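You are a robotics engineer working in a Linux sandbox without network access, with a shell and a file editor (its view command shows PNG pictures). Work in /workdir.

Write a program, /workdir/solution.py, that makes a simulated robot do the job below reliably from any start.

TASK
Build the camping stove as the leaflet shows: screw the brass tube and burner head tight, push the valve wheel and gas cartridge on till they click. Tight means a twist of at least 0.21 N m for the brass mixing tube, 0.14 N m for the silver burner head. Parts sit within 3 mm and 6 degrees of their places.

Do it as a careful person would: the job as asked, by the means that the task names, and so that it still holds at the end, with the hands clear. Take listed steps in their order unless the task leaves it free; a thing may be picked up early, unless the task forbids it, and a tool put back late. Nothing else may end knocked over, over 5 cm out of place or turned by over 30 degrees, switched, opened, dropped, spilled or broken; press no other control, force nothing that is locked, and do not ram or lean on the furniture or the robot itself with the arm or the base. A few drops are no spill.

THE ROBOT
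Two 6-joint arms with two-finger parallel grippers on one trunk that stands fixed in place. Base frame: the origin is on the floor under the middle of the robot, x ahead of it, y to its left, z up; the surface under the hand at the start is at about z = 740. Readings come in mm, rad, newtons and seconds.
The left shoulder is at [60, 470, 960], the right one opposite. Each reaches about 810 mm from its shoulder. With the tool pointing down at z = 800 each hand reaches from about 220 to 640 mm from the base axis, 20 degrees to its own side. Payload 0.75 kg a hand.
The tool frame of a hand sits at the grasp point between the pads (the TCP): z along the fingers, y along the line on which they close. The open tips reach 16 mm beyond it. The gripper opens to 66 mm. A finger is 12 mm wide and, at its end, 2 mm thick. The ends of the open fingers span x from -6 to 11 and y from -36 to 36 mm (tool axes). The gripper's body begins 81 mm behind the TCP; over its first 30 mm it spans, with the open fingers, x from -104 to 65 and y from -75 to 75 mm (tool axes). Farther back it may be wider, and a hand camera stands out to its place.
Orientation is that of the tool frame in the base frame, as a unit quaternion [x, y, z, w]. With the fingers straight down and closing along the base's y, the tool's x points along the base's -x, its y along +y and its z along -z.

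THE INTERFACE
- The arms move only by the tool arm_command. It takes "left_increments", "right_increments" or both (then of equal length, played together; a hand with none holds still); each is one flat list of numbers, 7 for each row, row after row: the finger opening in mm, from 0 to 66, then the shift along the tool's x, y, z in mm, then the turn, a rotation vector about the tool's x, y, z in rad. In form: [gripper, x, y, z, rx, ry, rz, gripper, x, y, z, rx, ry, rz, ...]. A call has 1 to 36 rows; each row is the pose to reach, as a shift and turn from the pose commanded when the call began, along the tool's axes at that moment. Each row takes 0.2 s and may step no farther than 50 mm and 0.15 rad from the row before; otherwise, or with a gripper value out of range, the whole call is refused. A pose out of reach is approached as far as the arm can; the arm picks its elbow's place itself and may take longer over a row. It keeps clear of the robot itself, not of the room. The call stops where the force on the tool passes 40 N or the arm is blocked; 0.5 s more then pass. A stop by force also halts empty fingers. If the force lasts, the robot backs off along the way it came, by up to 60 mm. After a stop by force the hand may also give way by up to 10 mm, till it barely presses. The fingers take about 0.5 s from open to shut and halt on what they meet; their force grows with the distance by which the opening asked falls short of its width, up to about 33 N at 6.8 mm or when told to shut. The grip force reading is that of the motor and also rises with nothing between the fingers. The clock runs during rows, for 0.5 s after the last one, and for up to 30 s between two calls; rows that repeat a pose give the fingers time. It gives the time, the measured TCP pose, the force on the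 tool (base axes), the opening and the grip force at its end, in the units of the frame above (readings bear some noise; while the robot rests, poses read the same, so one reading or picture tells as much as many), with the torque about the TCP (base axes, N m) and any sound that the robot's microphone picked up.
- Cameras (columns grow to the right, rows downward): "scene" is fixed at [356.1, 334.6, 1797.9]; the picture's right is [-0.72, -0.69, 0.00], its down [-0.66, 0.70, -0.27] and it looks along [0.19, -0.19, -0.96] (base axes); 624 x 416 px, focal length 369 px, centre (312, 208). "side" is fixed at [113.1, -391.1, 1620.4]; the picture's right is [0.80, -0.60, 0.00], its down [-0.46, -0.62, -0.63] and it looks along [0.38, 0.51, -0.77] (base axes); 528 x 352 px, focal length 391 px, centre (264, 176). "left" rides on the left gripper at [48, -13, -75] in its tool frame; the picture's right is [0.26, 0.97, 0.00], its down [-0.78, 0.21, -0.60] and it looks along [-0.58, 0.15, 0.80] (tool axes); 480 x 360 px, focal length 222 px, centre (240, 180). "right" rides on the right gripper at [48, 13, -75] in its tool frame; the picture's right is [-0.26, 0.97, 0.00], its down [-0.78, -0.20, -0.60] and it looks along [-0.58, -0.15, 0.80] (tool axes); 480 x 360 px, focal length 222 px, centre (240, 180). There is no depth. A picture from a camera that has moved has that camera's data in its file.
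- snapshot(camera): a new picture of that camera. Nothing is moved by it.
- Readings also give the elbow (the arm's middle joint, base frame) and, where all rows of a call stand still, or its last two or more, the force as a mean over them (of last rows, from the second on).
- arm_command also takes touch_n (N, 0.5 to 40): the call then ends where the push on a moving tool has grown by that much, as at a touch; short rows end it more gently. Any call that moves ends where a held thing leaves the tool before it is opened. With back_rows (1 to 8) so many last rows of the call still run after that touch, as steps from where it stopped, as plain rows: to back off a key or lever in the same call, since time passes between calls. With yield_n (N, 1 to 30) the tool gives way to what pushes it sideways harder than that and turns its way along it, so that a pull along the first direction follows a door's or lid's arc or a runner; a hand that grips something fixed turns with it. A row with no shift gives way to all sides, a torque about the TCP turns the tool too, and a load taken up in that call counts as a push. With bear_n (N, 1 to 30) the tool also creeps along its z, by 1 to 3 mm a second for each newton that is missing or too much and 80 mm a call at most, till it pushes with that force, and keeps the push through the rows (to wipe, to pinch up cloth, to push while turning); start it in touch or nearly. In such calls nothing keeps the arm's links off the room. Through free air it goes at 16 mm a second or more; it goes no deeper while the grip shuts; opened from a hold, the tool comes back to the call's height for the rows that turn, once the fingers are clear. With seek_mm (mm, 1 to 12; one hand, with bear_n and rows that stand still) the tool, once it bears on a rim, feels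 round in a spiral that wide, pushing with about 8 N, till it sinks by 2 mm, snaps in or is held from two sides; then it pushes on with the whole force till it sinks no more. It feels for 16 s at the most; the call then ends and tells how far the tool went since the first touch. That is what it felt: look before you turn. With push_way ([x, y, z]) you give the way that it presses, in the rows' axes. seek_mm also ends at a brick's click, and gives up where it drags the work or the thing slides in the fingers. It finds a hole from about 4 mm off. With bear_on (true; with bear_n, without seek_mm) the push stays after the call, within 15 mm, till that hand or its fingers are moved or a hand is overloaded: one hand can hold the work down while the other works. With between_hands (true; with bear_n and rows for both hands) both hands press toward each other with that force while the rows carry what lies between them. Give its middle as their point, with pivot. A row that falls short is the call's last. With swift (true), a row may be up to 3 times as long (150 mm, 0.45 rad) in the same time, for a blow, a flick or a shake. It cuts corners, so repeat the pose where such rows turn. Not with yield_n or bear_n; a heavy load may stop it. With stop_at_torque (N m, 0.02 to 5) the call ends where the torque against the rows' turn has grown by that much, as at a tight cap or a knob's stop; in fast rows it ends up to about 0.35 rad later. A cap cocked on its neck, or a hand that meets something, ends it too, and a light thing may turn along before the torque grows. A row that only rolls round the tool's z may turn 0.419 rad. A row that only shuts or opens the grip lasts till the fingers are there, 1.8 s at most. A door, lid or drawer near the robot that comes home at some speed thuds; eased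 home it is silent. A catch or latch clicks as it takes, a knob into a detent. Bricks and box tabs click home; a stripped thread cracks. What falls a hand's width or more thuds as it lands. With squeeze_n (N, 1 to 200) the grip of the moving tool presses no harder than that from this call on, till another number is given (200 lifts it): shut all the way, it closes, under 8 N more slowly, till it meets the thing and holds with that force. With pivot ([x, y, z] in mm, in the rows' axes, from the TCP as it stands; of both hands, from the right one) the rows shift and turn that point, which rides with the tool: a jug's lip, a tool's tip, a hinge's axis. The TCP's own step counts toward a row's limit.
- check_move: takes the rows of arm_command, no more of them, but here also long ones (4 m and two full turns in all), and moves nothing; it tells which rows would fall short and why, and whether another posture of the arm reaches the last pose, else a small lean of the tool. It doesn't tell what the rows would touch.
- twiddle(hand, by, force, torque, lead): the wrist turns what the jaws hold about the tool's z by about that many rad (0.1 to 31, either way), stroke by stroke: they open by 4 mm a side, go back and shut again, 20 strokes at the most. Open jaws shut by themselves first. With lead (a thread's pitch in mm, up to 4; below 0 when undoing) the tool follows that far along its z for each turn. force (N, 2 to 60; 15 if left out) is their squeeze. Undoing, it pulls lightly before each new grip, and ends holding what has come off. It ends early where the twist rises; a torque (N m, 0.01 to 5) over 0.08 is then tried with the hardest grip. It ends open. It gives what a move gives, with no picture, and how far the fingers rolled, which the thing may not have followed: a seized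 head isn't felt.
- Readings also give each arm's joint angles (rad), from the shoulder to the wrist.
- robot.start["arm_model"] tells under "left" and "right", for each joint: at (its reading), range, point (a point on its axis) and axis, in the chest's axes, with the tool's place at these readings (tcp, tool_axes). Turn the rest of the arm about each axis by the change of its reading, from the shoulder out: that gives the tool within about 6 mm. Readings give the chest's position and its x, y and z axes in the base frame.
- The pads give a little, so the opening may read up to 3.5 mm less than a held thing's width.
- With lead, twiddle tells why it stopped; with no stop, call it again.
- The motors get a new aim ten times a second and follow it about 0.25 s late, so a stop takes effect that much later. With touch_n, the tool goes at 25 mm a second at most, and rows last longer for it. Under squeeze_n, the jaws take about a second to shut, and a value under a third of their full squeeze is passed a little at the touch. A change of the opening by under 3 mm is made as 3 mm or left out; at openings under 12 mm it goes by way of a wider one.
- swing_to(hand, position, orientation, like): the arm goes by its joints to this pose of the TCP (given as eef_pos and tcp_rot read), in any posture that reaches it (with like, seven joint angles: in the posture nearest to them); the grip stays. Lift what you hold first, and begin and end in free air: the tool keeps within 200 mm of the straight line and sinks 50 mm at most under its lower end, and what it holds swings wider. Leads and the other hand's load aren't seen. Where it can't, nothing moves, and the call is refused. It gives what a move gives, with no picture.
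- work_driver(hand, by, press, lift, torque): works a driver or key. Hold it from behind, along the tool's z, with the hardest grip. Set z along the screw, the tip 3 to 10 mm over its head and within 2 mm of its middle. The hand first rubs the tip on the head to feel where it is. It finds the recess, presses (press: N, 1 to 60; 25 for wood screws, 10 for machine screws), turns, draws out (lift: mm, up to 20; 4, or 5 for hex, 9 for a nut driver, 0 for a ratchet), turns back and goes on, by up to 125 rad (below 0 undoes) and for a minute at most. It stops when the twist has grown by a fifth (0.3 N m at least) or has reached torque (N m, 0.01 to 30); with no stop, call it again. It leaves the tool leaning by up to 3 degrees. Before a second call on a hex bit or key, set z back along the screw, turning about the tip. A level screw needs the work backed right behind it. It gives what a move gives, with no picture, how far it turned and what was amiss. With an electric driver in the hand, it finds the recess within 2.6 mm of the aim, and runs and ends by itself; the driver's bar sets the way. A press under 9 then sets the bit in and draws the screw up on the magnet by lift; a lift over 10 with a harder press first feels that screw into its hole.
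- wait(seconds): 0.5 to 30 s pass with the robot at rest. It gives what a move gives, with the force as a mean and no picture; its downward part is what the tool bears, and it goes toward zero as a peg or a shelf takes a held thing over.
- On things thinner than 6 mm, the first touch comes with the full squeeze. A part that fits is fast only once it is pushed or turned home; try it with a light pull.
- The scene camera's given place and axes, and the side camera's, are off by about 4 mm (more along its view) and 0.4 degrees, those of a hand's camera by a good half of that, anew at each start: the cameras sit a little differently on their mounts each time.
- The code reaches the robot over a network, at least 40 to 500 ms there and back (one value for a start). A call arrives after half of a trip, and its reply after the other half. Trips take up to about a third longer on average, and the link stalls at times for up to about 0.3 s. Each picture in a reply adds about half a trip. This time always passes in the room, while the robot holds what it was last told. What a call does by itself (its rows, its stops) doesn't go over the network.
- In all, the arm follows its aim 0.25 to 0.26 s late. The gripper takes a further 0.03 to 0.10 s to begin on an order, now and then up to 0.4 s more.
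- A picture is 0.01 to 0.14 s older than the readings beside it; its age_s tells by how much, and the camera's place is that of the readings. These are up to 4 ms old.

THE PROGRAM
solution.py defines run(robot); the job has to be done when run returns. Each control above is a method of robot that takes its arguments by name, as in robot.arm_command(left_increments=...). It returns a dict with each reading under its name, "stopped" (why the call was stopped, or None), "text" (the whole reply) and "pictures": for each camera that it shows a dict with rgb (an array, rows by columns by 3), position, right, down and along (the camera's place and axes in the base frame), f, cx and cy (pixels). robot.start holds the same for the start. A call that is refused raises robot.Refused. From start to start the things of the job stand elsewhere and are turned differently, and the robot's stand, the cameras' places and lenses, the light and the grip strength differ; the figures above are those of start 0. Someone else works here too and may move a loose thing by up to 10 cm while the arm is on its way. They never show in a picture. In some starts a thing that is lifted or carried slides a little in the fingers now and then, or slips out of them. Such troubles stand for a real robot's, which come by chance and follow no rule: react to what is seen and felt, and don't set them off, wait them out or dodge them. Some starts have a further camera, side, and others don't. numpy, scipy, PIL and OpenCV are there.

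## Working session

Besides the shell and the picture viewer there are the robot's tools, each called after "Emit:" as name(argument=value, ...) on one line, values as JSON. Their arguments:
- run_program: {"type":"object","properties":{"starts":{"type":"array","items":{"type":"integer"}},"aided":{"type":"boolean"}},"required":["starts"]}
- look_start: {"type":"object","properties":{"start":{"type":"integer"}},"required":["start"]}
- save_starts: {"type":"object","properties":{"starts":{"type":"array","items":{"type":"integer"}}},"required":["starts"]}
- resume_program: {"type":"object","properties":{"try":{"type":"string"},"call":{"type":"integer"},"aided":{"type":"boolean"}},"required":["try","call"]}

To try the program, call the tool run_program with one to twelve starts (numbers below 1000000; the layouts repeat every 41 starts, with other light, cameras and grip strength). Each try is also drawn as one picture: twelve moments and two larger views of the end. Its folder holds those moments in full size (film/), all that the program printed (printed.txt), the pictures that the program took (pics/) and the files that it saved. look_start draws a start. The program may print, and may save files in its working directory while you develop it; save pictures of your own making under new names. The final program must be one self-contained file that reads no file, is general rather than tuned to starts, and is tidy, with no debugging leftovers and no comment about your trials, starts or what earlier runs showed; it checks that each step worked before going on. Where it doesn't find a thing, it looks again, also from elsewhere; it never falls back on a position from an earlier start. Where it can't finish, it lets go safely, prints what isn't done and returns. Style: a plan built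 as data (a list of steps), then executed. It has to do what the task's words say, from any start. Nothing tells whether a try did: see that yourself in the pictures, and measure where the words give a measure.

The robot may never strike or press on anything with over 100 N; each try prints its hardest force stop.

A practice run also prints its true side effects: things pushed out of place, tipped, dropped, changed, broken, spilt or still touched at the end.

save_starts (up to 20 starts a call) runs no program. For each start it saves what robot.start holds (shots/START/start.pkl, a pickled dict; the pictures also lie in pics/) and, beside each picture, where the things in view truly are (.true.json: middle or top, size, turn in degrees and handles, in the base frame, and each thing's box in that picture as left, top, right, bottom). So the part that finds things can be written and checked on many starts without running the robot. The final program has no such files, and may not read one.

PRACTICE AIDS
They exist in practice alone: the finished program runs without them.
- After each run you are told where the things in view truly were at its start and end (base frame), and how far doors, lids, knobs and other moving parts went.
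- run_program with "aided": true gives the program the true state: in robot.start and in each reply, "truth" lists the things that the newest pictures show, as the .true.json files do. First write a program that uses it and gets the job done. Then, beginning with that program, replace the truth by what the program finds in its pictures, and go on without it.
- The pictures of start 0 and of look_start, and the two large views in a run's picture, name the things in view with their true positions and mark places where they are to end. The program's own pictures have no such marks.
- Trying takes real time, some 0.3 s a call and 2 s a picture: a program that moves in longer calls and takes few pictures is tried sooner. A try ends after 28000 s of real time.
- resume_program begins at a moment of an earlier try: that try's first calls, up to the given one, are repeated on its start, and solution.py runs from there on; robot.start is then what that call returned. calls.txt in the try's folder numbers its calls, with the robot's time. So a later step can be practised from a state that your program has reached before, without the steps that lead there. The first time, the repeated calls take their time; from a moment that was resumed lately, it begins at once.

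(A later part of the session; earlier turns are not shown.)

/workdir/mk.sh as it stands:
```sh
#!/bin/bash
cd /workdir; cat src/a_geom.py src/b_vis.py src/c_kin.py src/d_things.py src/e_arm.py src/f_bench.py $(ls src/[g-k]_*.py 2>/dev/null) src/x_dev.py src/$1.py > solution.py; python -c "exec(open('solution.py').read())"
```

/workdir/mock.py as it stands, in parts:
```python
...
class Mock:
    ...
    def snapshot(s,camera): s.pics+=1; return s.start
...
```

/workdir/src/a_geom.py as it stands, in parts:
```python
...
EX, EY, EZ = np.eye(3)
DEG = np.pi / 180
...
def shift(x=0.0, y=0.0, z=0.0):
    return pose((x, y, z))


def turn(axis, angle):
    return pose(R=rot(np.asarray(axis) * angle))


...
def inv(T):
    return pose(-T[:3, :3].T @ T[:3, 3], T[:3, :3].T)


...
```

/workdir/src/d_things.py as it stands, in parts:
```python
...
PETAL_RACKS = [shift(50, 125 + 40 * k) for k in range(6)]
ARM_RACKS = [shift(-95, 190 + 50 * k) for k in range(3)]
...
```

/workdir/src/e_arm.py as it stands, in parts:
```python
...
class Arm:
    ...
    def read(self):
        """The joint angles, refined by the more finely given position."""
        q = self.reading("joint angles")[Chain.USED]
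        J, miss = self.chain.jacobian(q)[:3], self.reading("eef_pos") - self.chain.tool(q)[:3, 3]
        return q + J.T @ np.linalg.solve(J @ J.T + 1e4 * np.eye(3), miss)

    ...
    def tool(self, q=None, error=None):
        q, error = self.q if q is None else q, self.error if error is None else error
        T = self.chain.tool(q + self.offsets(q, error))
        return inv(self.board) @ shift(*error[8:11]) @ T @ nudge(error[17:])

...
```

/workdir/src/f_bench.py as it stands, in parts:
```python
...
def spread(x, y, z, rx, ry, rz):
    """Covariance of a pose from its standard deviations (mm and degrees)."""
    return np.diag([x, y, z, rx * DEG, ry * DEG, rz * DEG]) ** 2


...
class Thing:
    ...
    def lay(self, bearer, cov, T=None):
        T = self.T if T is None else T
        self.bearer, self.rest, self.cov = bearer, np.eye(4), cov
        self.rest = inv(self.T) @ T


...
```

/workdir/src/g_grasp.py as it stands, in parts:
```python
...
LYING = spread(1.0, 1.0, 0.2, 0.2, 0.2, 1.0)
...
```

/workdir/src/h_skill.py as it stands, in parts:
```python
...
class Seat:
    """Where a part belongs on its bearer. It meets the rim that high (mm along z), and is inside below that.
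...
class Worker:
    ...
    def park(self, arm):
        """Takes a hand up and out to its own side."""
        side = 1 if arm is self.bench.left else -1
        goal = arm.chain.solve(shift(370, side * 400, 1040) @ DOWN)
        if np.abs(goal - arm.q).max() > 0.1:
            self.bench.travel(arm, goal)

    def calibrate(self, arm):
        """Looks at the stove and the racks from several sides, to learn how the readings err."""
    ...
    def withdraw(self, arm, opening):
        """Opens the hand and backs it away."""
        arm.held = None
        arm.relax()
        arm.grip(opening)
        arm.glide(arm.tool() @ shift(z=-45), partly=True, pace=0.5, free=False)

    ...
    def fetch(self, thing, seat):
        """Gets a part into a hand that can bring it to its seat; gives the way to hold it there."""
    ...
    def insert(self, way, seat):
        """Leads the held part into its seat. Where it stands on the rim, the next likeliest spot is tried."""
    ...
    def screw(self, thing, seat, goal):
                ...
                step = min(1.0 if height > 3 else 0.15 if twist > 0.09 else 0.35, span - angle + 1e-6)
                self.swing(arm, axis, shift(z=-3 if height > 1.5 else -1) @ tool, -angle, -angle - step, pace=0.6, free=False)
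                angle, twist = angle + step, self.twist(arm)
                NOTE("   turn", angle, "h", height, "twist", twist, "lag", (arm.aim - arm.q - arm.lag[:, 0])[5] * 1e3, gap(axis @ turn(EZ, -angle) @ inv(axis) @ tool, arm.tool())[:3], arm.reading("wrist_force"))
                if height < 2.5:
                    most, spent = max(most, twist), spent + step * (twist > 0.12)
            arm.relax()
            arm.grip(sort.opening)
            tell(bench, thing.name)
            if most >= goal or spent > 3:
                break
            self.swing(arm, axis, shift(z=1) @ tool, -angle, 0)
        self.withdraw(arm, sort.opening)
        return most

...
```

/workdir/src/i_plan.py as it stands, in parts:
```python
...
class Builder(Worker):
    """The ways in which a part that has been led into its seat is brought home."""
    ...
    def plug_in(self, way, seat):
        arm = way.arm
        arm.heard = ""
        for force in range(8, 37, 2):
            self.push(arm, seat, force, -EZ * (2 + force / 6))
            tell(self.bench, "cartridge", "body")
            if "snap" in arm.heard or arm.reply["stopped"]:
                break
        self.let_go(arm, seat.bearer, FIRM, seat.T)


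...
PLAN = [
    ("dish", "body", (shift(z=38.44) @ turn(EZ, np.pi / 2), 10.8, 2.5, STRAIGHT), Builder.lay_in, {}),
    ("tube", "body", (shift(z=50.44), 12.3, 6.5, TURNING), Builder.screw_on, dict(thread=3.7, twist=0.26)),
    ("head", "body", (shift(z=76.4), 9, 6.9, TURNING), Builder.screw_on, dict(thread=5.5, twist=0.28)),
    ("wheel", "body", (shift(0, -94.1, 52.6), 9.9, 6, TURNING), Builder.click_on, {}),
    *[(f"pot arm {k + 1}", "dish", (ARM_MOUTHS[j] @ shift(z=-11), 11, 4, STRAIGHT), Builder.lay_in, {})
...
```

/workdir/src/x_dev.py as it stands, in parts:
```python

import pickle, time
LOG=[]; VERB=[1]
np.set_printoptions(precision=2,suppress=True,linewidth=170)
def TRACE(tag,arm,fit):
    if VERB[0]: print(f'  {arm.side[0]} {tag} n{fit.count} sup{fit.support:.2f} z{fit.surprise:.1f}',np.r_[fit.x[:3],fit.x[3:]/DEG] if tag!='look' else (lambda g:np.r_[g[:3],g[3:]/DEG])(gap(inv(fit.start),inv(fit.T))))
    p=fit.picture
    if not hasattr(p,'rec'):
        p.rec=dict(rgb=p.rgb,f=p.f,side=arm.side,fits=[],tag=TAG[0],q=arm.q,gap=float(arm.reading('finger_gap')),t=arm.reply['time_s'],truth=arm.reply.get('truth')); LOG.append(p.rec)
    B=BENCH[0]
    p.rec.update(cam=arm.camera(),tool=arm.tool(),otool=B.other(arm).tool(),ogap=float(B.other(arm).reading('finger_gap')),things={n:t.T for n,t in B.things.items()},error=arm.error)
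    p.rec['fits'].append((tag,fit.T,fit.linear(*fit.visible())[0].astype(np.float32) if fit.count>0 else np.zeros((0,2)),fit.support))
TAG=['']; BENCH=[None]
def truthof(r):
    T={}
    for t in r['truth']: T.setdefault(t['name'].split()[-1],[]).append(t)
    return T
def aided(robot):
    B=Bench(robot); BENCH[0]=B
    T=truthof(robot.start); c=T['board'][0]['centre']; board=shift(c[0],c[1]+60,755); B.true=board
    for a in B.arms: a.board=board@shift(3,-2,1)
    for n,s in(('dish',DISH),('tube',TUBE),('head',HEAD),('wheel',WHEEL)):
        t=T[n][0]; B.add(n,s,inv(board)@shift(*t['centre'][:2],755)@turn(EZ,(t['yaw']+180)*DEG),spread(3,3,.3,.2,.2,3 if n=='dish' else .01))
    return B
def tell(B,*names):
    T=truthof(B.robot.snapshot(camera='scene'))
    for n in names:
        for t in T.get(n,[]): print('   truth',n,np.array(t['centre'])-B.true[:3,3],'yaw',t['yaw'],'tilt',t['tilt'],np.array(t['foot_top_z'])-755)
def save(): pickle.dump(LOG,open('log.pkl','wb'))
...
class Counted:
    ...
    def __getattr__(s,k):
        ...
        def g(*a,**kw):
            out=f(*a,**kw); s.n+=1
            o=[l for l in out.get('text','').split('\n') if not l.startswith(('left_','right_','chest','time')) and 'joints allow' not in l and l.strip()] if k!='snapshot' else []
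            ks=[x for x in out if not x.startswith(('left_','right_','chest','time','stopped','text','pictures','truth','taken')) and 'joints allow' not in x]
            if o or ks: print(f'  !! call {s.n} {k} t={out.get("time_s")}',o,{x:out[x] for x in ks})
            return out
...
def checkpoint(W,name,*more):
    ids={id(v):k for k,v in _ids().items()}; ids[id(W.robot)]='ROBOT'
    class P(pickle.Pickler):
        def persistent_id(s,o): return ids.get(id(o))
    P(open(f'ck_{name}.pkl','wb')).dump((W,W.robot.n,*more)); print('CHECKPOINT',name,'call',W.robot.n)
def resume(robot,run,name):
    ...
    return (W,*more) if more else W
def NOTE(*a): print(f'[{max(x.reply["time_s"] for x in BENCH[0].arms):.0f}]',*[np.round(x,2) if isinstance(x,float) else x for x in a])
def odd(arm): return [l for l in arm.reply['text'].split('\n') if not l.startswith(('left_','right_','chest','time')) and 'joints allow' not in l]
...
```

```bash
cd /workdir; cat t4.py t9.py mock.py dv.py dev.py; cat shots/15/pics/*scene*.true.json | head -150
```

```text
"""planning-only feasibility: python t4.py STARTS"""
exec(open('dv.py').read())
_s=open('src/x_dev.py').read(); exec(_s[_s.index('def truthof'):_s.index('def tell')]); BENCH=[None]
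class Rob:
    def __init__(s,n):
        s.start=pickle.load(open(f'shots/{n}/start.pkl','rb')); T=json.load(open(f'shots/{n}/pics/000_scene.true.json'))['things']
        names={t['name'] for t in T}
        s.start['truth']=T+[t for t in json.load(open(f'shots/{n}/pics/000_side.true.json'))['things'] if t['name'] not in names]
def setup(n):
    B=aided(Rob(n)); P=Planner(B); T=B.things
    for a in B.arms: a.board=B.true; a.q=a.chain.solve(shift(370,np.sign(a.chain.shoulder[1])*400,1040)@DOWN)
    for k,X in enumerate(PETAL_RACKS): T[f'petal {k+1}'].rest=X
    for k,X in enumerate(ARM_RACKS): T[f'pot arm {k+1}'].rest=X
    return B,P,T
def d(w): 
    t=w.arm.tool(w.q); return f'{w.arm.side[0]}{np.degrees(np.arccos(-t[2,2])):.0f}'
def best(o): return (lambda w:f'{d(w)}:{w.cost:.1f}')(min(o.values(),key=lambda w:w.cost)) if o else 'NONE'
if __name__=='__main__':
  for n in map(int,sys.argv[1:]):
    B,P,T=setup(n); t0=time.time(); out=[]
    for name,bearer,seat,finish,options in PLAN:
        t=T[name]; S=Seat(T[bearer],*seat)
        a=P.options(t,t.T,LIFT); b=P.options(t,S.T,S.T[:3,2]*(S.rim+8)+S.lift); c,_,w=P.direct(a,b)
        az=np.degrees(np.arctan2(S.T[1,3],S.T[0,3]))%360
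        s=f"{name[:3]}{f'{az:.0f}' if name[0]=='p' else ''} "+(f'{d(w)}:{c:.1f}' if w else '--')
        if c>4: s+=f'[{best(a)}>{best(b)}'+(f' R{(P.meeting if SORTS[t.shape].flat else P.halt)(t,a,b)[0]:.1f}' if a and b else '')+']'
        t.lay(S.bearer,FIRM,S.T)
        if 'twist' in options: c,w,span=P.stroke(t); s+=f' S{d(w)}:{c:.1f},{span:.1f}' if w else ' S--'
        out.append(s)
    print(n,B.true[:2,3],' | '.join(out),f'{time.time()-t0:.0f}s',flush=True)
exec(open('t4.py').read().split("if __name__")[0])
def upto(n,k):
    B,P,T=setup(n)
    for name,bearer,seat,finish,options in PLAN[:k]:
        S=Seat(T[bearer],*seat); T[name].lay(S.bearer,FIRM,S.T)
    name,bearer,seat,_,_=PLAN[k]
    return B,P,T,T[name],Seat(T[bearer],*seat)
def who(B,arm,q,opening,t):
    r={x.name:B.clearance(arm,q,opening,ignore=[y for y in B.things.values() if y is not x]+[B.other(arm)]) for x in B.things.values() if x is not t}
    return [(k,round(v)) for k,v in sorted(r.items(),key=lambda kv:kv[1])[:2]]
if __name__=='__main__':
  for n in map(int,sys.argv[1:]):
    B,P,T,t,S=upto(n,11); arm=B.left; print(n,B.true[:2,3],arm.chain.low,arm.chain.high)
    for x,z in((0,38),(14,40),(20,42)):
      for tilt in range(50,100,10):
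        for sg in(1,-1):
          for U in SORTS[PETAL].turns:
            G=plate_grasps([(-x*sg,z,0)],[tilt*sg])[0][0] if 0 else plate_grasps([(x*sg,z,0)],[tilt*sg])[0][0]
            tool=S.T@U@G
            if tool[1,2]>0: continue
            st=arm.chain.stretch(B.true@tool); q=arm.chain.solve(B.true@tool)
            if st<606: print(x,z,tilt*sg,'camera','up' if tool[2,0]>0 else 'down',round(st),q,who(B,arm,q,20,t))
"""kinematic stand-in for smoke tests: python mock.py START"""
import json,sys
exec(open('solution.py').read())
class Mock:
    class Refused(Exception): pass
    def __init__(s,n):
        s.start=pickle.load(open(f'shots/{n}/start.pkl','rb')); T=json.load(open(f'shots/{n}/pics/000_scene.true.json'))['things']
        names={t['name'] for t in T}
        s.start['truth']=T+[t for t in json.load(open(f'shots/{n}/pics/000_side.true.json'))['things'] if t['name'] not in names]
        s.C={k:Chain(s.start,k) for k in('left','right')}; s.r=dict(s.start); s.r['text']=''; s.calls=s.pics=0
        s.q={k:np.array(s.start[k+'_joint angles'])[Chain.USED] for k in s.C}; s.g={k:66 for k in s.C}
    def reply(s):
        s.r=dict(s.r); s.calls+=1
        for k,C in s.C.items():
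            s.r[k+'_joint angles']=np.insert(s.q[k],2,0); s.r[k+'_eef_pos']=C.tool(s.q[k])[:3,3]
            g=s.g[k]; B=BENCH[0]; a=B.left if k=='left' else B.right
            for t in B.things.values():
                if t.shape in SORTS and t.shape.distance(put(inv(t.T)@a.tool(s.q[k]),[[3,0,10],[3,0,0]]),5)<2.5: g=max(g,SORTS[t.shape].width-1.5)
            s.r[k+'_finger_gap']=g
        return s.r
    def arm_command(s,**kw):
        for k,C in s.C.items():
            if k+'_increments' in kw:
                rows=np.array(kw[k+'_increments']).reshape(-1,7); T0=P=C.tool(s.q[k]); assert len(rows)<=36
                for r in rows:
                    T=T0@nudge(r[1:]); d=gap(P,T); assert np.linalg.norm(d[:3])<50 and np.linalg.norm(d[3:])<.15,d
                    s.q[k]=C.solve(T,s.q[k]); P=T; s.g[k]=r[0]; s.r['time_s']+=.2
                    assert (s.q[k]>C.low).all() and (s.q[k]<C.high).all(),s.q[k]
        s.r['time_s']+=.5; return s.reply()
    def snapshot(s,camera): s.pics+=1; return s.start
    def wait(s,**k): return s.reply()
    twiddle=wait
def _look(s,arm):
    s.robot._r.pics+=1; p=type('P',(),{})(); p.located=True; return p
Bench.look=_look; Bench.measure=lambda s,*a,**k:True; Arm.BANDS=Arm.BANDS*1e-3
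def save(): pass
def checkpoint(*a): pass
Bench.fit=lambda *a,**k:None
def TRACE(*a): pass
def tell(*a): pass
if __name__=='__main__':
  for n in sys.argv[1:]:
    m=Mock(int(n)); t0=time.time(); run(m); print('start',n,'calls',m.calls,'pics',m.pics,'robot s',round(m.r['time_s']),'cpu',round(time.time()-t0))
"""offline helpers, second generation"""
import json, pickle, glob, sys, time
for f in sorted(glob.glob('/workdir/src/[a-k]_*.py')): exec(open(f).read())
_s=open('/workdir/dev.py').read(); exec(_s[_s.index('def loadpic'):_s.index('def fitpix')])
_s=open('/workdir/ba.py').read(); exec(_s[_s.index('MOUNT='):])
np.set_printoptions(precision=2,suppress=True,linewidth=170)
def TRACE(*a): pass
def rundir(run): return sorted(glob.glob(f'/workdir/runs/{run}*'))[-1]
def recs(run,tags=None):
    out=[]
    for i,r in enumerate(pickle.load(open(rundir(run)+'/log.pkl','rb'))):
        if tags is None or any(r['tag'].startswith(t) for t in tags):
            h,w=r['rgb'].shape[:2]
            p=Picture(dict(rgb=r['rgb'],f=r['f'],cx=w/2,cy=h/2,right=EX,down=EY,along=EZ,position=(0,0,0))); p.__dict__.update({k:v for k,v in r.items() if k not in('rgb','f')}); p.i=i; out.append(p)
    return out
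def hands(p): return [(finger_shape(round(p.gap)),inv(p.cam)@p.tool,2.5)]
def label(im,t): cv2.putText(im,t,(3,12),0,.45,(255,0,255),1); return im
def showfits(ps,cols=4,s=400,crop='auto',out='/workdir/v/a.png',skip=('look',),gamma=.7):
    ims=[]
    for p in ps:
        sets=[(f[2],COL[i%5]) for i,f in enumerate(p.fits) if f[0] not in skip and len(f[2])]
        ims.append(label(draw(p,sets,s,crop if sets else None,gamma=gamma),f'{p.i} {p.tag} '+' '.join(f'{f[3]:.2f}' for f in p.fits)))
    tile(ims,cols,out)
"""offline helpers"""
import json, pickle, glob, sys
for f in ('a_geom','b_vis','c_kin'): exec(open(f'/workdir/src/{f}.py').read())
def loadpic(path):
    j=json.load(open(path.replace('.png','.json'))); j['rgb']=cv2.imread(path)[...,::-1].copy()
    for k in('position','right','down','along'): j[k]=np.array(j[k])
    p=Picture(j); p.path=path; p.side='left' if 'left' in path.split('/')[-1] else 'right'; return p
def draw(pic,sets,s=3,crop=None,flip=True,gamma=0.7,grid=False):
    """sets: list of (pixels,colour)"""
    if crop=='auto':
        a=np.vstack([p for p,_ in sets]); lo=np.maximum(a.min(0)-15,0).astype(int); hi=np.minimum(a.max(0)+15,pic.size).astype(int); crop=(*lo,*hi)
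    x0,y0,x1,y1=crop or (0,0,*pic.size)
    im=(255*(pic.rgb[y0:y1,x0:x1]/255.)**gamma).astype(np.uint8)
    if s>20: s=s/max(x1-x0,y1-y0)
    im=cv2.resize(im,None,fx=s,fy=s,interpolation=cv2.INTER_CUBIC)
    for px,c in sets:
        for u,v in px: cv2.circle(im,(int(((u-x0+.5)*s-.5)*16),int(((v-y0+.5)*s-.5)*16)),16,c,-1,cv2.LINE_AA,4)
    if flip: im=im[::-1,::-1].copy()
    if grid:
        for u in range((x0//20+1)*20,x1,20):
            X=int((u-x0+.5)*s); X=im.shape[1]-X if flip else X
            cv2.line(im,(X,0),(X,8),(255,0,255),1); cv2.putText(im,str(u),(X-12,20),0,.4,(255,0,255))
        for v in range((y0//20+1)*20,y1,20):
            Y=int((v-y0+.5)*s); Y=im.shape[0]-Y if flip else Y
            cv2.line(im,(0,Y),(8,Y),(255,0,255),1); cv2.putText(im,str(v),(10,Y+4),0,.4,(255,0,255))
    return im
def tile(ims,cols=3,out='/workdir/v/a.png'):
    h=max(i.shape[0] for i in ims); w=max(i.shape[1] for i in ims)
    W=np.zeros((h*((len(ims)+cols-1)//cols),w*min(cols,len(ims)),3),np.uint8)
    for k,i in enumerate(ims): W[k//cols*h:k//cols*h+i.shape[0],k%cols*w:k%cols*w+i.shape[1]]=i
    cv2.imwrite(out,W[...,::-1])
COL=[(255,0,255),(0,255,0),(255,255,0),(0,255,255),(255,0,0)]
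def fitpix(fit):
    return [l[0] for l in fit.linear(fit.visible())]
def readpose(r,side): return pose(r[side+'_eef_pos'],Rotation.from_quat(r[side+'_tcp_rot']).as_matrix())
def logpics(run,tags=None):
    st,L=pickle.load(open(f'/workdir/runs/{run}/log.pkl','rb')); out=[]
    for kind,tag,side,qc,r in L:
        if kind=='pic' and (tags is None or tag in tags):
            p=Picture(r['pictures'][side]); p.tag,p.side,p.r,p.qc,p.st,p.run=tag,side,r,qc,st,run
            if side in('left','right'): p.gap=r[side+'_finger_gap']; p.tool=readpose(r,side)
            out.append(p)
    return out
def truthof(r):
    T={}
    for t in r['truth']: T.setdefault(t['name'].split()[-1],[]).append(t)
    return T
np.set_printoptions(precision=2,suppress=True,linewidth=170)
{"time_s": 0.0, "things": [{"name": "black slotted dish", "centre": [431.0, -276.0, 763.0], "size": [128.0, 128.0, 16.0], "yaw": -152.0, "tilt": 0, "foot_top_z": [755.0, 771.0], "box": [327, 313, 378, 365]}, {"name": "steel pot arm", "centre": [324.0, 439.0, 789.0], "size": [47.0, 3.0, 68.0], "yaw": 0.0, "tilt": 2, "foot_top_z": [755.0, 823.0], "box": [291, 60, 309, 70]}, {"name": "steel pot arm", "centre": [324.0, 389.0, 789.0], "size": [47.0, 3.0, 68.0], "yaw": 0.0, "tilt": 2, "foot_top_z": [755.0, 823.0], "box": [292, 78, 310, 88]}, {"name": "steel pot arm", "centre": [324.0, 339.0, 789.0], "size": [47.0, 3.0, 68.0], "yaw": 0.0, "tilt": 2, "foot_top_z": [755.0, 823.0], "box": [292, 97, 311, 105]}, {"name": "gold wind petal", "centre": [458.0, 474.0, 784.0], "size": [58.0, 2.0, 58.0], "yaw": 0.0, "tilt": 2, "foot_top_z": [755.0, 813.0], "box": [340, 48, 362, 56]}, {"name": "gold wind petal", "centre": [458.0, 434.0, 784.0], "size": [58.0, 2.0, 58.0], "yaw": 0.0, "tilt": 2, "foot_top_z": [755.0, 813.0], "box": [341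, 62, 362, 70]}, {"name": "gold wind petal", "centre": [458.0, 394.0, 784.0], "size": [58.0, 2.0, 58.0], "yaw": 0.0, "tilt": 2, "foot_top_z": [755.0, 813.0], "box": [341, 77, 363, 84]}, {"name": "gold wind petal", "centre": [458.0, 354.0, 784.0], "size": [58.0, 2.0, 58.0], "yaw": 0.0, "tilt": 2, "foot_top_z": [755.0, 813.0], "box": [342, 91, 364, 98]}, {"name": "gold wind petal", "centre": [458.0, 314.0, 784.0], "size": [58.0, 2.0, 58.0], "yaw": 0.0, "tilt": 2, "foot_top_z": [755.0, 813.0], "box": [342, 106, 364, 113]}, {"name": "gold wind petal", "centre": [458.0, 274.0, 784.0], "size": [58.0, 2.0, 58.0], "yaw": 0.0, "tilt": 2, "foot_top_z": [755.0, 813.0], "box": [343, 121, 365, 127]}, {"name": "brass mixing tube", "centre": [352.0, -150.0, 772.0], "size": [32.0, 32.0, 35.0], "yaw": -23.0, "tilt": 0, "foot_top_z": [755.0, 790.0], "box": [313, 283, 325, 296]}, {"name": "silver burner head", "centre": [319.0, 68.0, 762.0], "size": [42.0, 42.0, 14.0], "yaw": 174.0, "tilt": 0, "foot_top_z": [755.0, 768.0], "box": [295, 197, 311, 214]}, {"name": "black valve wheel", "centre": [431.0, -70.0, 763.0], "size": [25.0, 25.0, 17.0], "yaw": 19.0, "tilt": 0, "foot_top_z": [755.0, 772.0], "box": [344, 252, 354, 262]}, {"name": "blue gas cartridge", "centre": [523.0, -83.0, 787.0], "size": [65.0, 65.0, 187.0], "yaw": -180.0, "tilt": 90, "foot_top_z": [755.0, 820.0], "box": [373, 222, 401, 298]}, {"name": "stove board", "centre": [408.0, 90.0, 753.0], "size": [880.0, 330.0, 27.0], "yaw": -90.0, "tilt": 0, "foot_top_z": [740.0, 767.0], "box": [271, 37, 410, 372]}, {"name": "orange stove body", "centre": [408.0, 116.0, 786.0], "size": [175.0, 108.0, 63.0], "yaw": -90.0, "tilt": 0, "foot_top_z": [755.0, 818.0], "box": [315, 150, 359, 219]}]}
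```

View /workdir/start0/pics/000_scene.png

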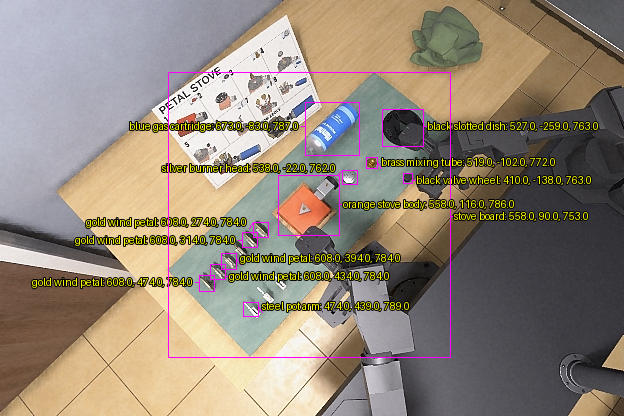

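```bash
cd /workdir; python - <<'E'
s=open('src/x_dev.py').read()
s=s.replace("import pickle, time\n","""import pickle, time, traceback, builtins
_NF=[]
def say(*a):
    if not _NF: _NF.append(open('notes.txt','w'))
    builtins.print(*a,file=_NF[0],flush=True)
""")
s=s.replace("if VERB[0]: print(","if VERB[0]: say(").replace("print('   truth'","say('   truth'").replace("print(f'  !! call","say(f'  !! call").replace("print('CHECKPOINT'","say('CHECKPOINT'").replace("def NOTE(*a): print(","def NOTE(*a): say(")
s=s.replace("def tell(B,*names):\n","def tell(B,*names):\n    if 'truth' not in B.robot.start: return\n")
open('src/x_dev.py','w').write(s)
s=open('src/h_skill.py').read()
s=s.replace("            tell(bench, thing.name)\n","")
open('src/h_skill.py','w').write(s)
s=open('src/i_plan.py').read()
s=s.replace('            tell(self.bench, "cartridge", "body")\n',"")
open('src/i_plan.py','w').write(s)
E
cat > src/e13.py <<'E'
def steps(W,first=0,last=99):
    T=W.things; B=W.bench
    for name,bearer,seat,finish,options in PLAN[first:last]:
        key=name.split()[-1] if name[0]!='p' else name.split()[-2]
        for attempt in range(2):
            TAG[0]=name; NOTE('STEP',name); S=Seat(T[bearer],*seat)
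            try:
                way=W.fetch(T[name],S); W.insert(way,S); finish(W,way,S,**options); break
            except Trouble as e:
                NOTE('TROUBLE',name,e); print(name,e); tell(B,key)
                if any(a.held for a in B.arms) and 'left the tool' not in str(e) and 0: return
                for a in B.arms:
                    if a.held: a.held.lay(None,LYING,shift(0,0,-300)); a.held=None
                    if abs(a.tool()[2,3])<150: W.withdraw(a,max(40,a.opening))
                    W.park(a)
                if name[0]=='p': T[name].lay(None,LYING,shift(0,0,-300)); break
                t=truthof(B.robot.snapshot(camera='scene')).get(key)
                if not t or t[0]['tilt']>10 or t[0]['foot_top_z'][0]>757: return
                t=t[0]; T[name].lay(None,spread(3,3,.3,.2,.2,3 if name=='dish' else .01),inv(B.true)@shift(*t['centre'][:2],755)@turn(EZ,(t['yaw']+180)*DEG))
        else: return
        checkpoint(W,name.replace(' ',''))
def main(robot):
    B=aided(robot); L,R=B.arms; W=Builder(B); T=B.things; VERB[0]=1; t0=time.time()
    W.calibrate(R); W.calibrate(L)
    for x in T.values(): x.landmark=x.name=='board'
    for k,X in enumerate(PETAL_RACKS): T[f'petal {k+1}'].rest=X
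    for k,X in enumerate(ARM_RACKS): T[f'pot arm {k+1}'].rest=X
    checkpoint(W,'cal'); steps(W)
    tell(B,'petal','arm','cartridge','body'); print('real',time.time()-t0)
E
./mk.sh e13
```

```text
(no output)
```

Emit:
run_program(starts=[37,18,22,20,17,34], aided=true)

```text
start 37: the program ran to its end; ended at 1599 s after 803 calls; force stops 0; side effects: none; picture: runs/029_start37/film.png
truly, at the start (base frame, mm): black slotted dish middle [437.0, -316.0, 763.0], turned 14.0 degrees; steel pot arm middle [324.0, 439.0, 789.0], turned 0.0 degrees; steel pot arm middle [324.0, 389.0, 789.0], turned 0.0 degrees; steel pot arm middle [324.0, 339.0, 789.0], turned 0.0 degrees; gold wind petal middle [458.0, 474.0, 784.0], turned 0.0 degrees; gold wind petal middle [458.0, 434.0, 784.0], turned 0.0 degrees; gold wind petal middle [458.0, 394.0, 784.0], turned 0.0 degrees; gold wind petal middle [458.0, 354.0, 784.0], turned 0.0 degrees; gold wind petal middle [458.0, 314.0, 784.0], turned 0.0 degrees; gold wind petal middle [458.0, 274.0, 784.0], turned 0.0 degrees; brass mixing tube middle [501.0, 80.0, 772.0], turned -12.0 degrees; silver burner head middle [273.0, 129.0, 762.0], turned -13.0 degrees; black valve wheel middle [392.0, -179.0, 763.0], turned 143.0 degrees; blue gas cartridge middle [523.0, -83.0, 787.0], turned -180.0 degrees; stove board middle [408.0, 90.0, 753.0], turned -90.0 degrees; orange stove body middle [408.0, 116.0, 786.0], turned -90.0 degrees
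truly, at the end (base frame, mm): black slotted dish middle [408.0, 150.0, 801.0], turned 29.0 degrees; steel pot arm middle [364.0, 128.0, 831.0], turned -151.0 degrees; steel pot arm middle [409.0, 200.0, 831.0], turned 89.0 degrees; steel pot arm middle [450.0, 125.0, 831.0], turned -31.0 degrees; gold wind petal middle [439.0, 203.0, 825.0], turned -31.0 degrees; gold wind petal middle [469.0, 149.0, 825.0], turned -91.0 degrees; gold wind petal middle [379.0, 203.0, 825.0], turned 29.0 degrees; gold wind petal middle [348.0, 151.0, 825.0], turned -91.0 degrees; gold wind petal middle [377.0, 98.0, 825.0], turned -31.0 degrees; gold wind petal middle [438.0, 97.0, 825.0], turned -151.0 degrees; brass mixing tube middle [408.0, 150.0, 823.0], turned -30.0 degrees; silver burner head middle [408.0, 150.0, 838.0], turned -1.0 degrees; black valve wheel middle [409.0, 56.0, 816.0], turned -151.0 degrees; blue gas cartridge middle [406.0, -56.0, 788.0], turned 174.0 degrees; stove board middle [408.0, 90.0, 753.0], turned -90.0 degrees; orange stove body middle [409.0, 117.0, 786.0], turned -90.0 degrees
real 2386.9782655239105

start 18: the program crashed; ended at 1169 s after 554 calls; force stops 1, the hardest at 40 N; side effects: stove petal is still touched; picture: runs/029_start18/film.png
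truly, at the start (base frame, mm): black slotted dish middle [378.0, -362.0, 763.0], turned 93.0 degrees; steel pot arm middle [324.0, 389.0, 789.0], turned 0.0 degrees; steel pot arm middle [324.0, 339.0, 789.0], turned 0.0 degrees; steel pot arm middle [324.0, 289.0, 789.0], turned 0.0 degrees; gold wind petal middle [458.0, 424.0, 784.0], turned 0.0 degrees; gold wind petal middle [458.0, 384.0, 784.0], turned 0.0 degrees; gold wind petal middle [458.0, 344.0, 784.0], turned 0.0 degrees; gold wind petal middle [458.0, 304.0, 784.0], turned 0.0 degrees; gold wind petal middle [458.0, 264.0, 784.0], turned 0.0 degrees; gold wind petal middle [458.0, 224.0, 784.0], turned 0.0 degrees; brass mixing tube middle [274.0, 95.0, 772.0], turned -3.0 degrees; silver burner head middle [388.0, -101.0, 762.0], turned 123.0 degrees; black valve wheel middle [311.0, 33.0, 763.0], turned -142.0 degrees; blue gas cartridge middle [523.0, -133.0, 787.0], turned -180.0 degrees; orange stove body middle [408.0, 66.0, 786.0], turned -90.0 degrees; stove board middle [408.0, 40.0, 753.0], turned -90.0 degrees
truly, at the end (base frame, mm): black slotted dish middle [408.0, 100.0, 801.0], turned -90.0 degrees; steel pot arm middle [450.0, 76.0, 831.0], turned -30.0 degrees; steel pot arm middle [365.0, 76.0, 831.0], turned -150.0 degrees; steel pot arm middle [409.0, 150.0, 831.0], turned 90.0 degrees; gold wind petal middle [458.0, 422.0, 784.0], turned 0.0 degrees; gold wind petal middle [458.0, 382.0, 784.0], turned 0.0 degrees; gold wind petal middle [458.0, 342.0, 784.0], turned 0.0 degrees; gold wind petal middle [351.0, 36.0, 986.0], turned -122.0 degrees; gold wind petal middle [468.0, 99.0, 825.0], turned -90.0 degrees; gold wind petal middle [438.0, 153.0, 825.0], turned -30.0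 degrees; brass mixing tube middle [408.0, 100.0, 823.0], turned -4.0 degrees; silver burner head middle [408.0, 100.0, 838.0], turned -180.0 degrees; black valve wheel middle [408.0, 6.0, 816.0], turned -136.0 degrees; blue gas cartridge middle [523.0, -134.0, 788.0], turned 0.0 degrees; orange stove body middle [408.0, 67.0, 786.0], turned -90.0 degrees; stove board middle [408.0, 40.0, 753.0], turned -90.0 degrees
petal 3 the fingers shut to 5 mm on the petal 3
Traceback (most recent call last):
  File "solution.py", line 1587, in steps
    way=W.fetch(T[name],S); W.insert(way,S); finish(W,way,S,**options); break
  File "solution.py", line 1303, in fetch
    self.pick(thing, take)
    ~~~~~~~~~^^^^^^^^^^^^^
  File "solution.py", line 1233, in pick
    raise Trouble(f"the fingers shut to {width:.0f} mm on the {thing.name}")
<run_path>.Trouble: the fingers shut to 5 mm on the petal 3

During handling of the above exception, another exception occurred:

Traceback (most recent call last):
  File "solution.py", line 1555, in run
    try: main(Counted(robot))
         ~~~~^^^^^^^^^^^^^^^^
  File "solution.py", line 1607, in main
    checkpoint(W,'cal'); steps(W)
                         ~~~~~^^^
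  File "solution.py", line 1594, in steps
    W.park(a)
    ~~~~~~^^^
  File "solution.py", line 1181, in park
    self.bench.travel(arm, goal)
    ~~~~~~~~~~~~~~~~~^^^^^^^^^^^
  File "solution.py", line 946, in travel
    raise Trouble(f"the {arm.side} hand was stopped: {stopped}")
<run_path>.Trouble: the left hand was stopped: stopped in row 8 (left hand): the force on the tool passed its limit at 40 N (the readings are from after the stop) (hand on the other arm); the commanded pose is now the measured one

start 22: the program crashed; ended at 1270 s after 619 calls; force stops 2, the hardest at 47 N; side effects: stove petal is still touched; picture: runs/029_start22/film.png
truly, at the start (base frame, mm): black slotted dish middle [433.0, -395.0, 763.0], turned -60.0 degrees; steel pot arm middle [323.0, 389.0, 789.0], turned 0.0 degrees; steel pot arm middle [323.0, 339.0, 789.0], turned 0.0 degrees; steel pot arm middle [323.0, 289.0, 789.0], turned 0.0 degrees; gold wind petal middle [458.0, 424.0, 784.0], turned 0.0 degrees; gold wind petal middle [458.0, 384.0, 784.0], turned 0.0 degrees; gold wind petal middle [458.0, 344.0, 784.0], turned 0.0 degrees; gold wind petal middle [458.0, 304.0, 784.0], turned 0.0 degrees; gold wind petal middle [458.0, 264.0, 784.0], turned 0.0 degrees; gold wind petal middle [458.0, 224.0, 784.0], turned 0.0 degrees; brass mixing tube middle [314.0, -185.0, 772.0], turned 101.0 degrees; silver burner head middle [315.0, 90.0, 762.0], turned -73.0 degrees; black valve wheel middle [428.0, -78.0, 763.0], turned -97.0 degrees; blue gas cartridge middle [523.0, -133.0, 787.0], turned -180.0 degrees; orange stove body middle [408.0, 67.0, 786.0], turned -90.0 degrees; stove board middle [408.0, 40.0, 753.0], turned -90.0 degrees
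truly, at the end (base frame, mm): black slotted dish middle [407.0, 100.0, 801.0], turned 150.0 degrees; steel pot arm middle [450.0, 76.0, 831.0], turned -30.0 degrees; steel pot arm middle [364.0, 75.0, 831.0], turned -150.0 degrees; steel pot arm middle [407.0, 152.0, 830.0], turned 90.0 degrees; gold wind petal middle [458.0, 422.0, 784.0], turned 0.0 degrees; gold wind petal middle [458.0, 382.0, 784.0], turned 0.0 degrees; gold wind petal middle [458.0, 342.0, 784.0], turned 0.0 degrees; gold wind petal middle [336.0, 29.0, 998.0], turned -124.0 degrees; gold wind petal middle [468.0, 101.0, 825.0], turned -90.0 degrees; gold wind petal middle [437.0, 153.0, 825.0], turned -30.0 degrees; brass mixing tube middle [407.0, 100.0, 823.0], turned -128.0 degrees; silver burner head middle [407.0, 100.0, 838.0], turned -117.0 degrees; black valve wheel middle [407.0, 6.0, 816.0], turned -77.0 degrees; blue gas cartridge middle [523.0, -134.0, 787.0], turned -179.0 degrees; orange stove body middle [407.0, 67.0, 786.0], turned -90.0 degrees; stove board middle [408.0, 40.0, 753.0], turned -90.0 degrees
tube the fingers shut to 30 mm on the tube
petal 3 the fingers shut to 4 mm on the petal 3
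Traceback (most recent call last):
  File "solution.py", line 1587, in steps
    way=W.fetch(T[name],S); W.insert(way,S); finish(W,way,S,**options); break
  File "solution.py", line 1303, in fetch
    self.pick(thing, take)
    ~~~~~~~~~^^^^^^^^^^^^^
  File "solution.py", line 1233, in pick
    raise Trouble(f"the fingers shut to {width:.0f} mm on the {thing.name}")
<run_path>.Trouble: the fingers shut to 4 mm on the petal 3

During handling of the above exception, another exception occurred:

Traceback (most recent call last):
  File "solution.py", line 1555, in run
    try: main(Counted(robot))
         ~~~~^^^^^^^^^^^^^^^^
  File "solution.py", line 1607, in main
    checkpoint(W,'cal'); steps(W)
                         ~~~~~^^^
  File "solution.py", line 1594, in steps
    W.park(a)
    ~~~~~~^^^
  File "solution.py", line 1181, in park
    self.bench.travel(arm, goal)
    ~~~~~~~~~~~~~~~~~^^^^^^^^^^^
  File "solution.py", line 946, in travel
    raise Trouble(f"the {arm.side} hand was stopped: {stopped}")
<run_path>.Trouble: the left hand was stopped: stopped in row 7 (left hand): the force on the tool passed its limit at 40 N (the readings are from after the stop) (hand on the other arm); the commanded pose is now the measured one

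start 20: the program crashed; ended at 1123 s after 572 calls; force stops 1, the hardest at 40 N; side effects: stove petal is still touched; picture: runs/029_start20/film.png
truly, at the start (base frame, mm): black slotted dish middle [315.0, -332.0, 763.0], turned -46.0 degrees; steel pot arm middle [324.0, 339.0, 789.0], turned 0.0 degrees; steel pot arm middle [324.0, 289.0, 789.0], turned 0.0 degrees; steel pot arm middle [324.0, 239.0, 789.0], turned 0.0 degrees; gold wind petal middle [458.0, 374.0, 784.0], turned 0.0 degrees; gold wind petal middle [458.0, 334.0, 784.0], turned 0.0 degrees; gold wind petal middle [458.0, 294.0, 784.0], turned 0.0 degrees; gold wind petal middle [458.0, 254.0, 784.0], turned 0.0 degrees; gold wind petal middle [458.0, 214.0, 784.0], turned 0.0 degrees; gold wind petal middle [458.0, 174.0, 784.0], turned 0.0 degrees; brass mixing tube middle [322.0, -20.0, 772.0], turned 168.0 degrees; silver burner head middle [337.0, -204.0, 762.0], turned -5.0 degrees; black valve wheel middle [282.0, -161.0, 763.0], turned -101.0 degrees; blue gas cartridge middle [523.0, -183.0, 787.0], turned -180.0 degrees; orange stove body middle [408.0, 16.0, 786.0], turned -90.0 degrees; stove board middle [408.0, -10.0, 753.0], turned -90.0 degrees
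truly, at the end (base frame, mm): black slotted dish middle [408.0, 49.0, 801.0], turned 150.0 degrees; steel pot arm middle [451.0, 24.0, 831.0], turned -30.0 degrees; steel pot arm middle [366.0, 23.0, 831.0], turned -150.0 degrees; steel pot arm middle [326.0, 237.0, 789.0], turned 0.0 degrees; gold wind petal middle [458.0, 372.0, 784.0], turned 0.0 degrees; gold wind petal middle [458.0, 332.0, 784.0], turned 0.0 degrees; gold wind petal middle [458.0, 292.0, 784.0], turned 0.0 degrees; gold wind petal middle [350.0, 31.0, 987.0], turned -123.0 degrees; gold wind petal middle [469.0, 48.0, 825.0], turned -91.0 degrees; gold wind petal middle [438.0, 102.0, 825.0], turned -30.0 degrees; brass mixing tube middle [408.0, 50.0, 823.0], turned 103.0 degrees; silver burner head middle [408.0, 50.0, 838.0], turned -49.0 degrees; black valve wheel middle [408.0, -44.0, 816.0], turned -92.0 degrees; blue gas cartridge middle [523.0, -184.0, 787.0], turned -180.0 degrees; orange stove body middle [408.0, 17.0, 786.0], turned -90.0 degrees; stove board middle [408.0, -10.0, 753.0], turned -90.0 degrees
head the head isn't on its thread
pot arm 1 the pot arm 1 isn't where it was
petal 3 the fingers shut to 5 mm on the petal 3
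Traceback (most recent call last):
  File "solution.py", line 1587, in steps
    way=W.fetch(T[name],S); W.insert(way,S); finish(W,way,S,**options); break
  File "solution.py", line 1303, in fetch
    self.pick(thing, take)
    ~~~~~~~~~^^^^^^^^^^^^^
  File "solution.py", line 1233, in pick
    raise Trouble(f"the fingers shut to {width:.0f} mm on the {thing.name}")
<run_path>.Trouble: the fingers shut to 5 mm on the petal 3

During handling of the above exception, another exception occurred:

Traceback (most recent call last):
  File "solution.py", line 1555, in run
    try: main(Counted(robot))
         ~~~~^^^^^^^^^^^^^^^^
  File "solution.py", line 1607, in main
    checkpoint(W,'cal'); steps(W)
                         ~~~~~^^^
  File "solution.py", line 1594, in steps
    W.park(a)
    ~~~~~~^^^
  File "solution.py", line 1181, in park
    self.bench.travel(arm, goal)
    ~~~~~~~~~~~~~~~~~^^^^^^^^^^^
  File "solution.py", line 946, in travel
    raise Trouble(f"the {arm.side} hand was stopped: {stopped}")
<run_path>.Trouble: the left hand was stopped: stopped in row 7 (left hand): the force on the tool passed its limit at 40 N (the readings are from after the stop) (hand on the other arm); the commanded pose is now the measured one

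start 17: the program crashed; ended at 1224 s after 565 calls; force stops 1, the hardest at 40 N; side effects: none; picture: runs/029_start17/film.png
truly, at the start (base frame, mm): black slotted dish middle [428.0, -326.0, 763.0], turned -40.0 degrees; steel pot arm middle [373.0, 439.0, 789.0], turned 0.0 degrees; steel pot arm middle [373.0, 389.0, 789.0], turned 0.0 degrees; steel pot arm middle [373.0, 339.0, 789.0], turned 0.0 degrees; gold wind petal middle [508.0, 474.0, 784.0], turned 0.0 degrees; gold wind petal middle [508.0, 434.0, 784.0], turned 0.0 degrees; gold wind petal middle [508.0, 394.0, 784.0], turned 0.0 degrees; gold wind petal middle [508.0, 354.0, 784.0], turned 0.0 degrees; gold wind petal middle [508.0, 314.0, 784.0], turned 0.0 degrees; gold wind petal middle [508.0, 274.0, 784.0], turned 0.0 degrees; brass mixing tube middle [475.0, -82.0, 772.0], turned -145.0 degrees; silver burner head middle [323.0, 101.0, 762.0], turned 143.0 degrees; black valve wheel middle [346.0, 15.0, 763.0], turned 180.0 degrees; blue gas cartridge middle [573.0, -83.0, 787.0], turned -180.0 degrees; orange stove body middle [458.0, 117.0, 786.0], turned -90.0 degrees; stove board middle [458.0, 90.0, 753.0], turned -90.0 degrees
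truly, at the end (base frame, mm): black slotted dish middle [457.0, 151.0, 801.0], turned -90.0 degrees; steel pot arm middle [414.0, 126.0, 831.0], turned -150.0 degrees; steel pot arm middle [457.0, 200.0, 831.0], turned 90.0 degrees; steel pot arm middle [374.0, 337.0, 789.0], turned 0.0 degrees; gold wind petal middle [508.0, 472.0, 784.0], turned 0.0 degrees; gold wind petal middle [508.0, 432.0, 784.0], turned 0.0 degrees; gold wind petal middle [508.0, 392.0, 784.0], turned 0.0 degrees; gold wind petal middle [508.0, 352.0, 784.0], turned 0.0 degrees; gold wind petal middle [508.0, 312.0, 784.0], turned 0.0 degrees; gold wind petal middle [488.0, 98.0, 825.0], turned 30.0 degrees; brass mixing tube middle [458.0, 150.0, 823.0], turned -127.0 degrees; silver burner head middle [458.0, 150.0, 838.0], turned 134.0 degrees; black valve wheel middle [458.0, 56.0, 816.0], turned -165.0 degrees; blue gas cartridge middle [573.0, -84.0, 787.0], turned -179.0 degrees; green hiking shorts middle [529.0, -592.0, 773.0], its own corners (two of the hem, then the upper outer ends) [[482.0, -582.0, 741.0], [487.0, -699.0, 741.0], [596.0, -714.0, 745.0], [622.0, -565.0, 743.0]], the middle of its top edge [551.0, -669.0, 741.0], 19% lying open
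dish the dish isn't where it was
pot arm 1 the pot arm 1 isn't where it was
petal 2 the petal 2 isn't where it was
petal 3 the petal 3 isn't where it was
petal 4 the petal 4 isn't where it was
petal 5 the petal 5 isn't where it was
petal 6 the petal 6 isn't where it was
Traceback (most recent call last):
  File "solution.py", line 1587, in steps
    way=W.fetch(T[name],S); W.insert(way,S); finish(W,way,S,**options); break
  File "solution.py", line 1303, in fetch
    self.pick(thing, take)
    ~~~~~~~~~^^^^^^^^^^^^^
  File "solution.py", line 1227, in pick
    raise Trouble(f"the {thing.name} isn't where it was")
<run_path>.Trouble: the petal 6 isn't where it was

During handling of the above exception, another exception occurred:

Traceback (most recent call last):
  File "solution.py", line 1555, in run
    try: main(Counted(robot))
         ~~~~^^^^^^^^^^^^^^^^
  File "solution.py", line 1607, in main
    checkpoint(W,'cal'); steps(W)
                         ~~~~~^^^
  File "solution.py", line 1594, in steps
    W.park(a)
    ~~~~~~^^^
  File "solution.py", line 1181, in park
    self.bench.travel(arm, goal)
    ~~~~~~~~~~~~~~~~~^^^^^^^^^^^
  File "solution.py", line 946, in travel
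    raise Trouble(f"the {arm.side} hand was stopped: {stopped}")
<run_path>.Trouble: the left hand was stopped: stopped in row 19 (left hand): the force on the tool passed its limit at 40 N (the readings are from after the stop); the commanded pose is now the measured one

start 34: the program crashed; ended at 1245 s after 549 calls; force stops 1, the hardest at 40 N; side effects: stove petal is still touched; picture: runs/029_start34/film.png
truly, at the start (base frame, mm): black slotted dish middle [352.0, -280.0, 763.0], turned 132.0 degrees; steel pot arm middle [374.0, 439.0, 789.0], turned 0.0 degrees; steel pot arm middle [374.0, 389.0, 789.0], turned 0.0 degrees; steel pot arm middle [374.0, 339.0, 789.0], turned 0.0 degrees; gold wind petal middle [508.0, 474.0, 784.0], turned 0.0 degrees; gold wind petal middle [508.0, 434.0, 784.0], turned 0.0 degrees; gold wind petal middle [508.0, 394.0, 784.0], turned 0.0 degrees; gold wind petal middle [508.0, 354.0, 784.0], turned 0.0 degrees; gold wind petal middle [508.0, 314.0, 784.0], turned 0.0 degrees; gold wind petal middle [508.0, 274.0, 784.0], turned 0.0 degrees; brass mixing tube middle [482.0, -131.0, 772.0], turned -177.0 degrees; silver burner head middle [350.0, 113.0, 762.0], turned 70.0 degrees; black valve wheel middle [503.0, -2.0, 763.0], turned 116.0 degrees; blue gas cartridge middle [573.0, -83.0, 787.0], turned -180.0 degrees; orange stove body middle [458.0, 116.0, 786.0], turned -90.0 degrees; stove board middle [458.0, 90.0, 753.0], turned -90.0 degrees
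truly, at the end (base frame, mm): black slotted dish middle [457.0, 151.0, 801.0], turned 150.0 degrees; steel pot arm middle [411.0, 127.0, 831.0], turned -150.0 degrees; steel pot arm middle [457.0, 203.0, 830.0], turned 90.0 degrees; steel pot arm middle [503.0, 126.0, 830.0], turned -30.0 degrees; gold wind petal middle [508.0, 473.0, 784.0], turned 0.0 degrees; gold wind petal middle [508.0, 433.0, 784.0], turned 0.0 degrees; gold wind petal middle [508.0, 393.0, 784.0], turned 0.0 degrees; gold wind petal middle [508.0, 353.0, 784.0], turned 0.0 degrees; gold wind petal middle [508.0, 313.0, 784.0], turned 0.0 degrees; gold wind petal middle [342.0, 35.0, 986.0], turned -126.0 degrees; brass mixing tube middle [458.0, 151.0, 823.0], turned -131.0 degrees; silver burner head middle [458.0, 151.0, 838.0], turned 74.0 degrees; black valve wheel middle [458.0, 57.0, 816.0], turned 119.0 degrees; blue gas cartridge middle [573.0, -83.0, 787.0], turned -180.0 degrees; orange stove body middle [458.0, 117.0, 786.0], turned -90.0 degrees; stove board middle [458.0, 90.0, 753.0], turned -90.0 degrees
head the head isn't where it was
petal 1 the fingers shut to 5 mm on the petal 1
Traceback (most recent call last):
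  File "solution.py", line 1587, in steps
    way=W.fetch(T[name],S); W.insert(way,S); finish(W,way,S,**options); break
  File "solution.py", line 1303, in fetch
    self.pick(thing, take)
    ~~~~~~~~~^^^^^^^^^^^^^
  File "solution.py", line 1233, in pick
    raise Trouble(f"the fingers shut to {width:.0f} mm on the {thing.name}")
<run_path>.Trouble: the fingers shut to 5 mm on the petal 1

During handling of the above exception, another exception occurred:

Traceback (most recent call last):
  File "solution.py", line 1555, in run
    try: main(Counted(robot))
         ~~~~^^^^^^^^^^^^^^^^
  File "solution.py", line 1607, in main
    checkpoint(W,'cal'); steps(W)
                         ~~~~~^^^
  File "solution.py", line 1594, in steps
    W.park(a)
    ~~~~~~^^^
  File "solution.py", line 1181, in park
    self.bench.travel(arm, goal)
    ~~~~~~~~~~~~~~~~~^^^^^^^^^^^
  File "solution.py", line 946, in travel
    raise Trouble(f"the {arm.side} hand was stopped: {stopped}")
<run_path>.Trouble: the left hand was stopped: stopped in row 7 (left hand): the force on the tool passed its limit at 40 N (the readings are from after the stop) (hand on the other arm); the commanded pose is now the measured one
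```

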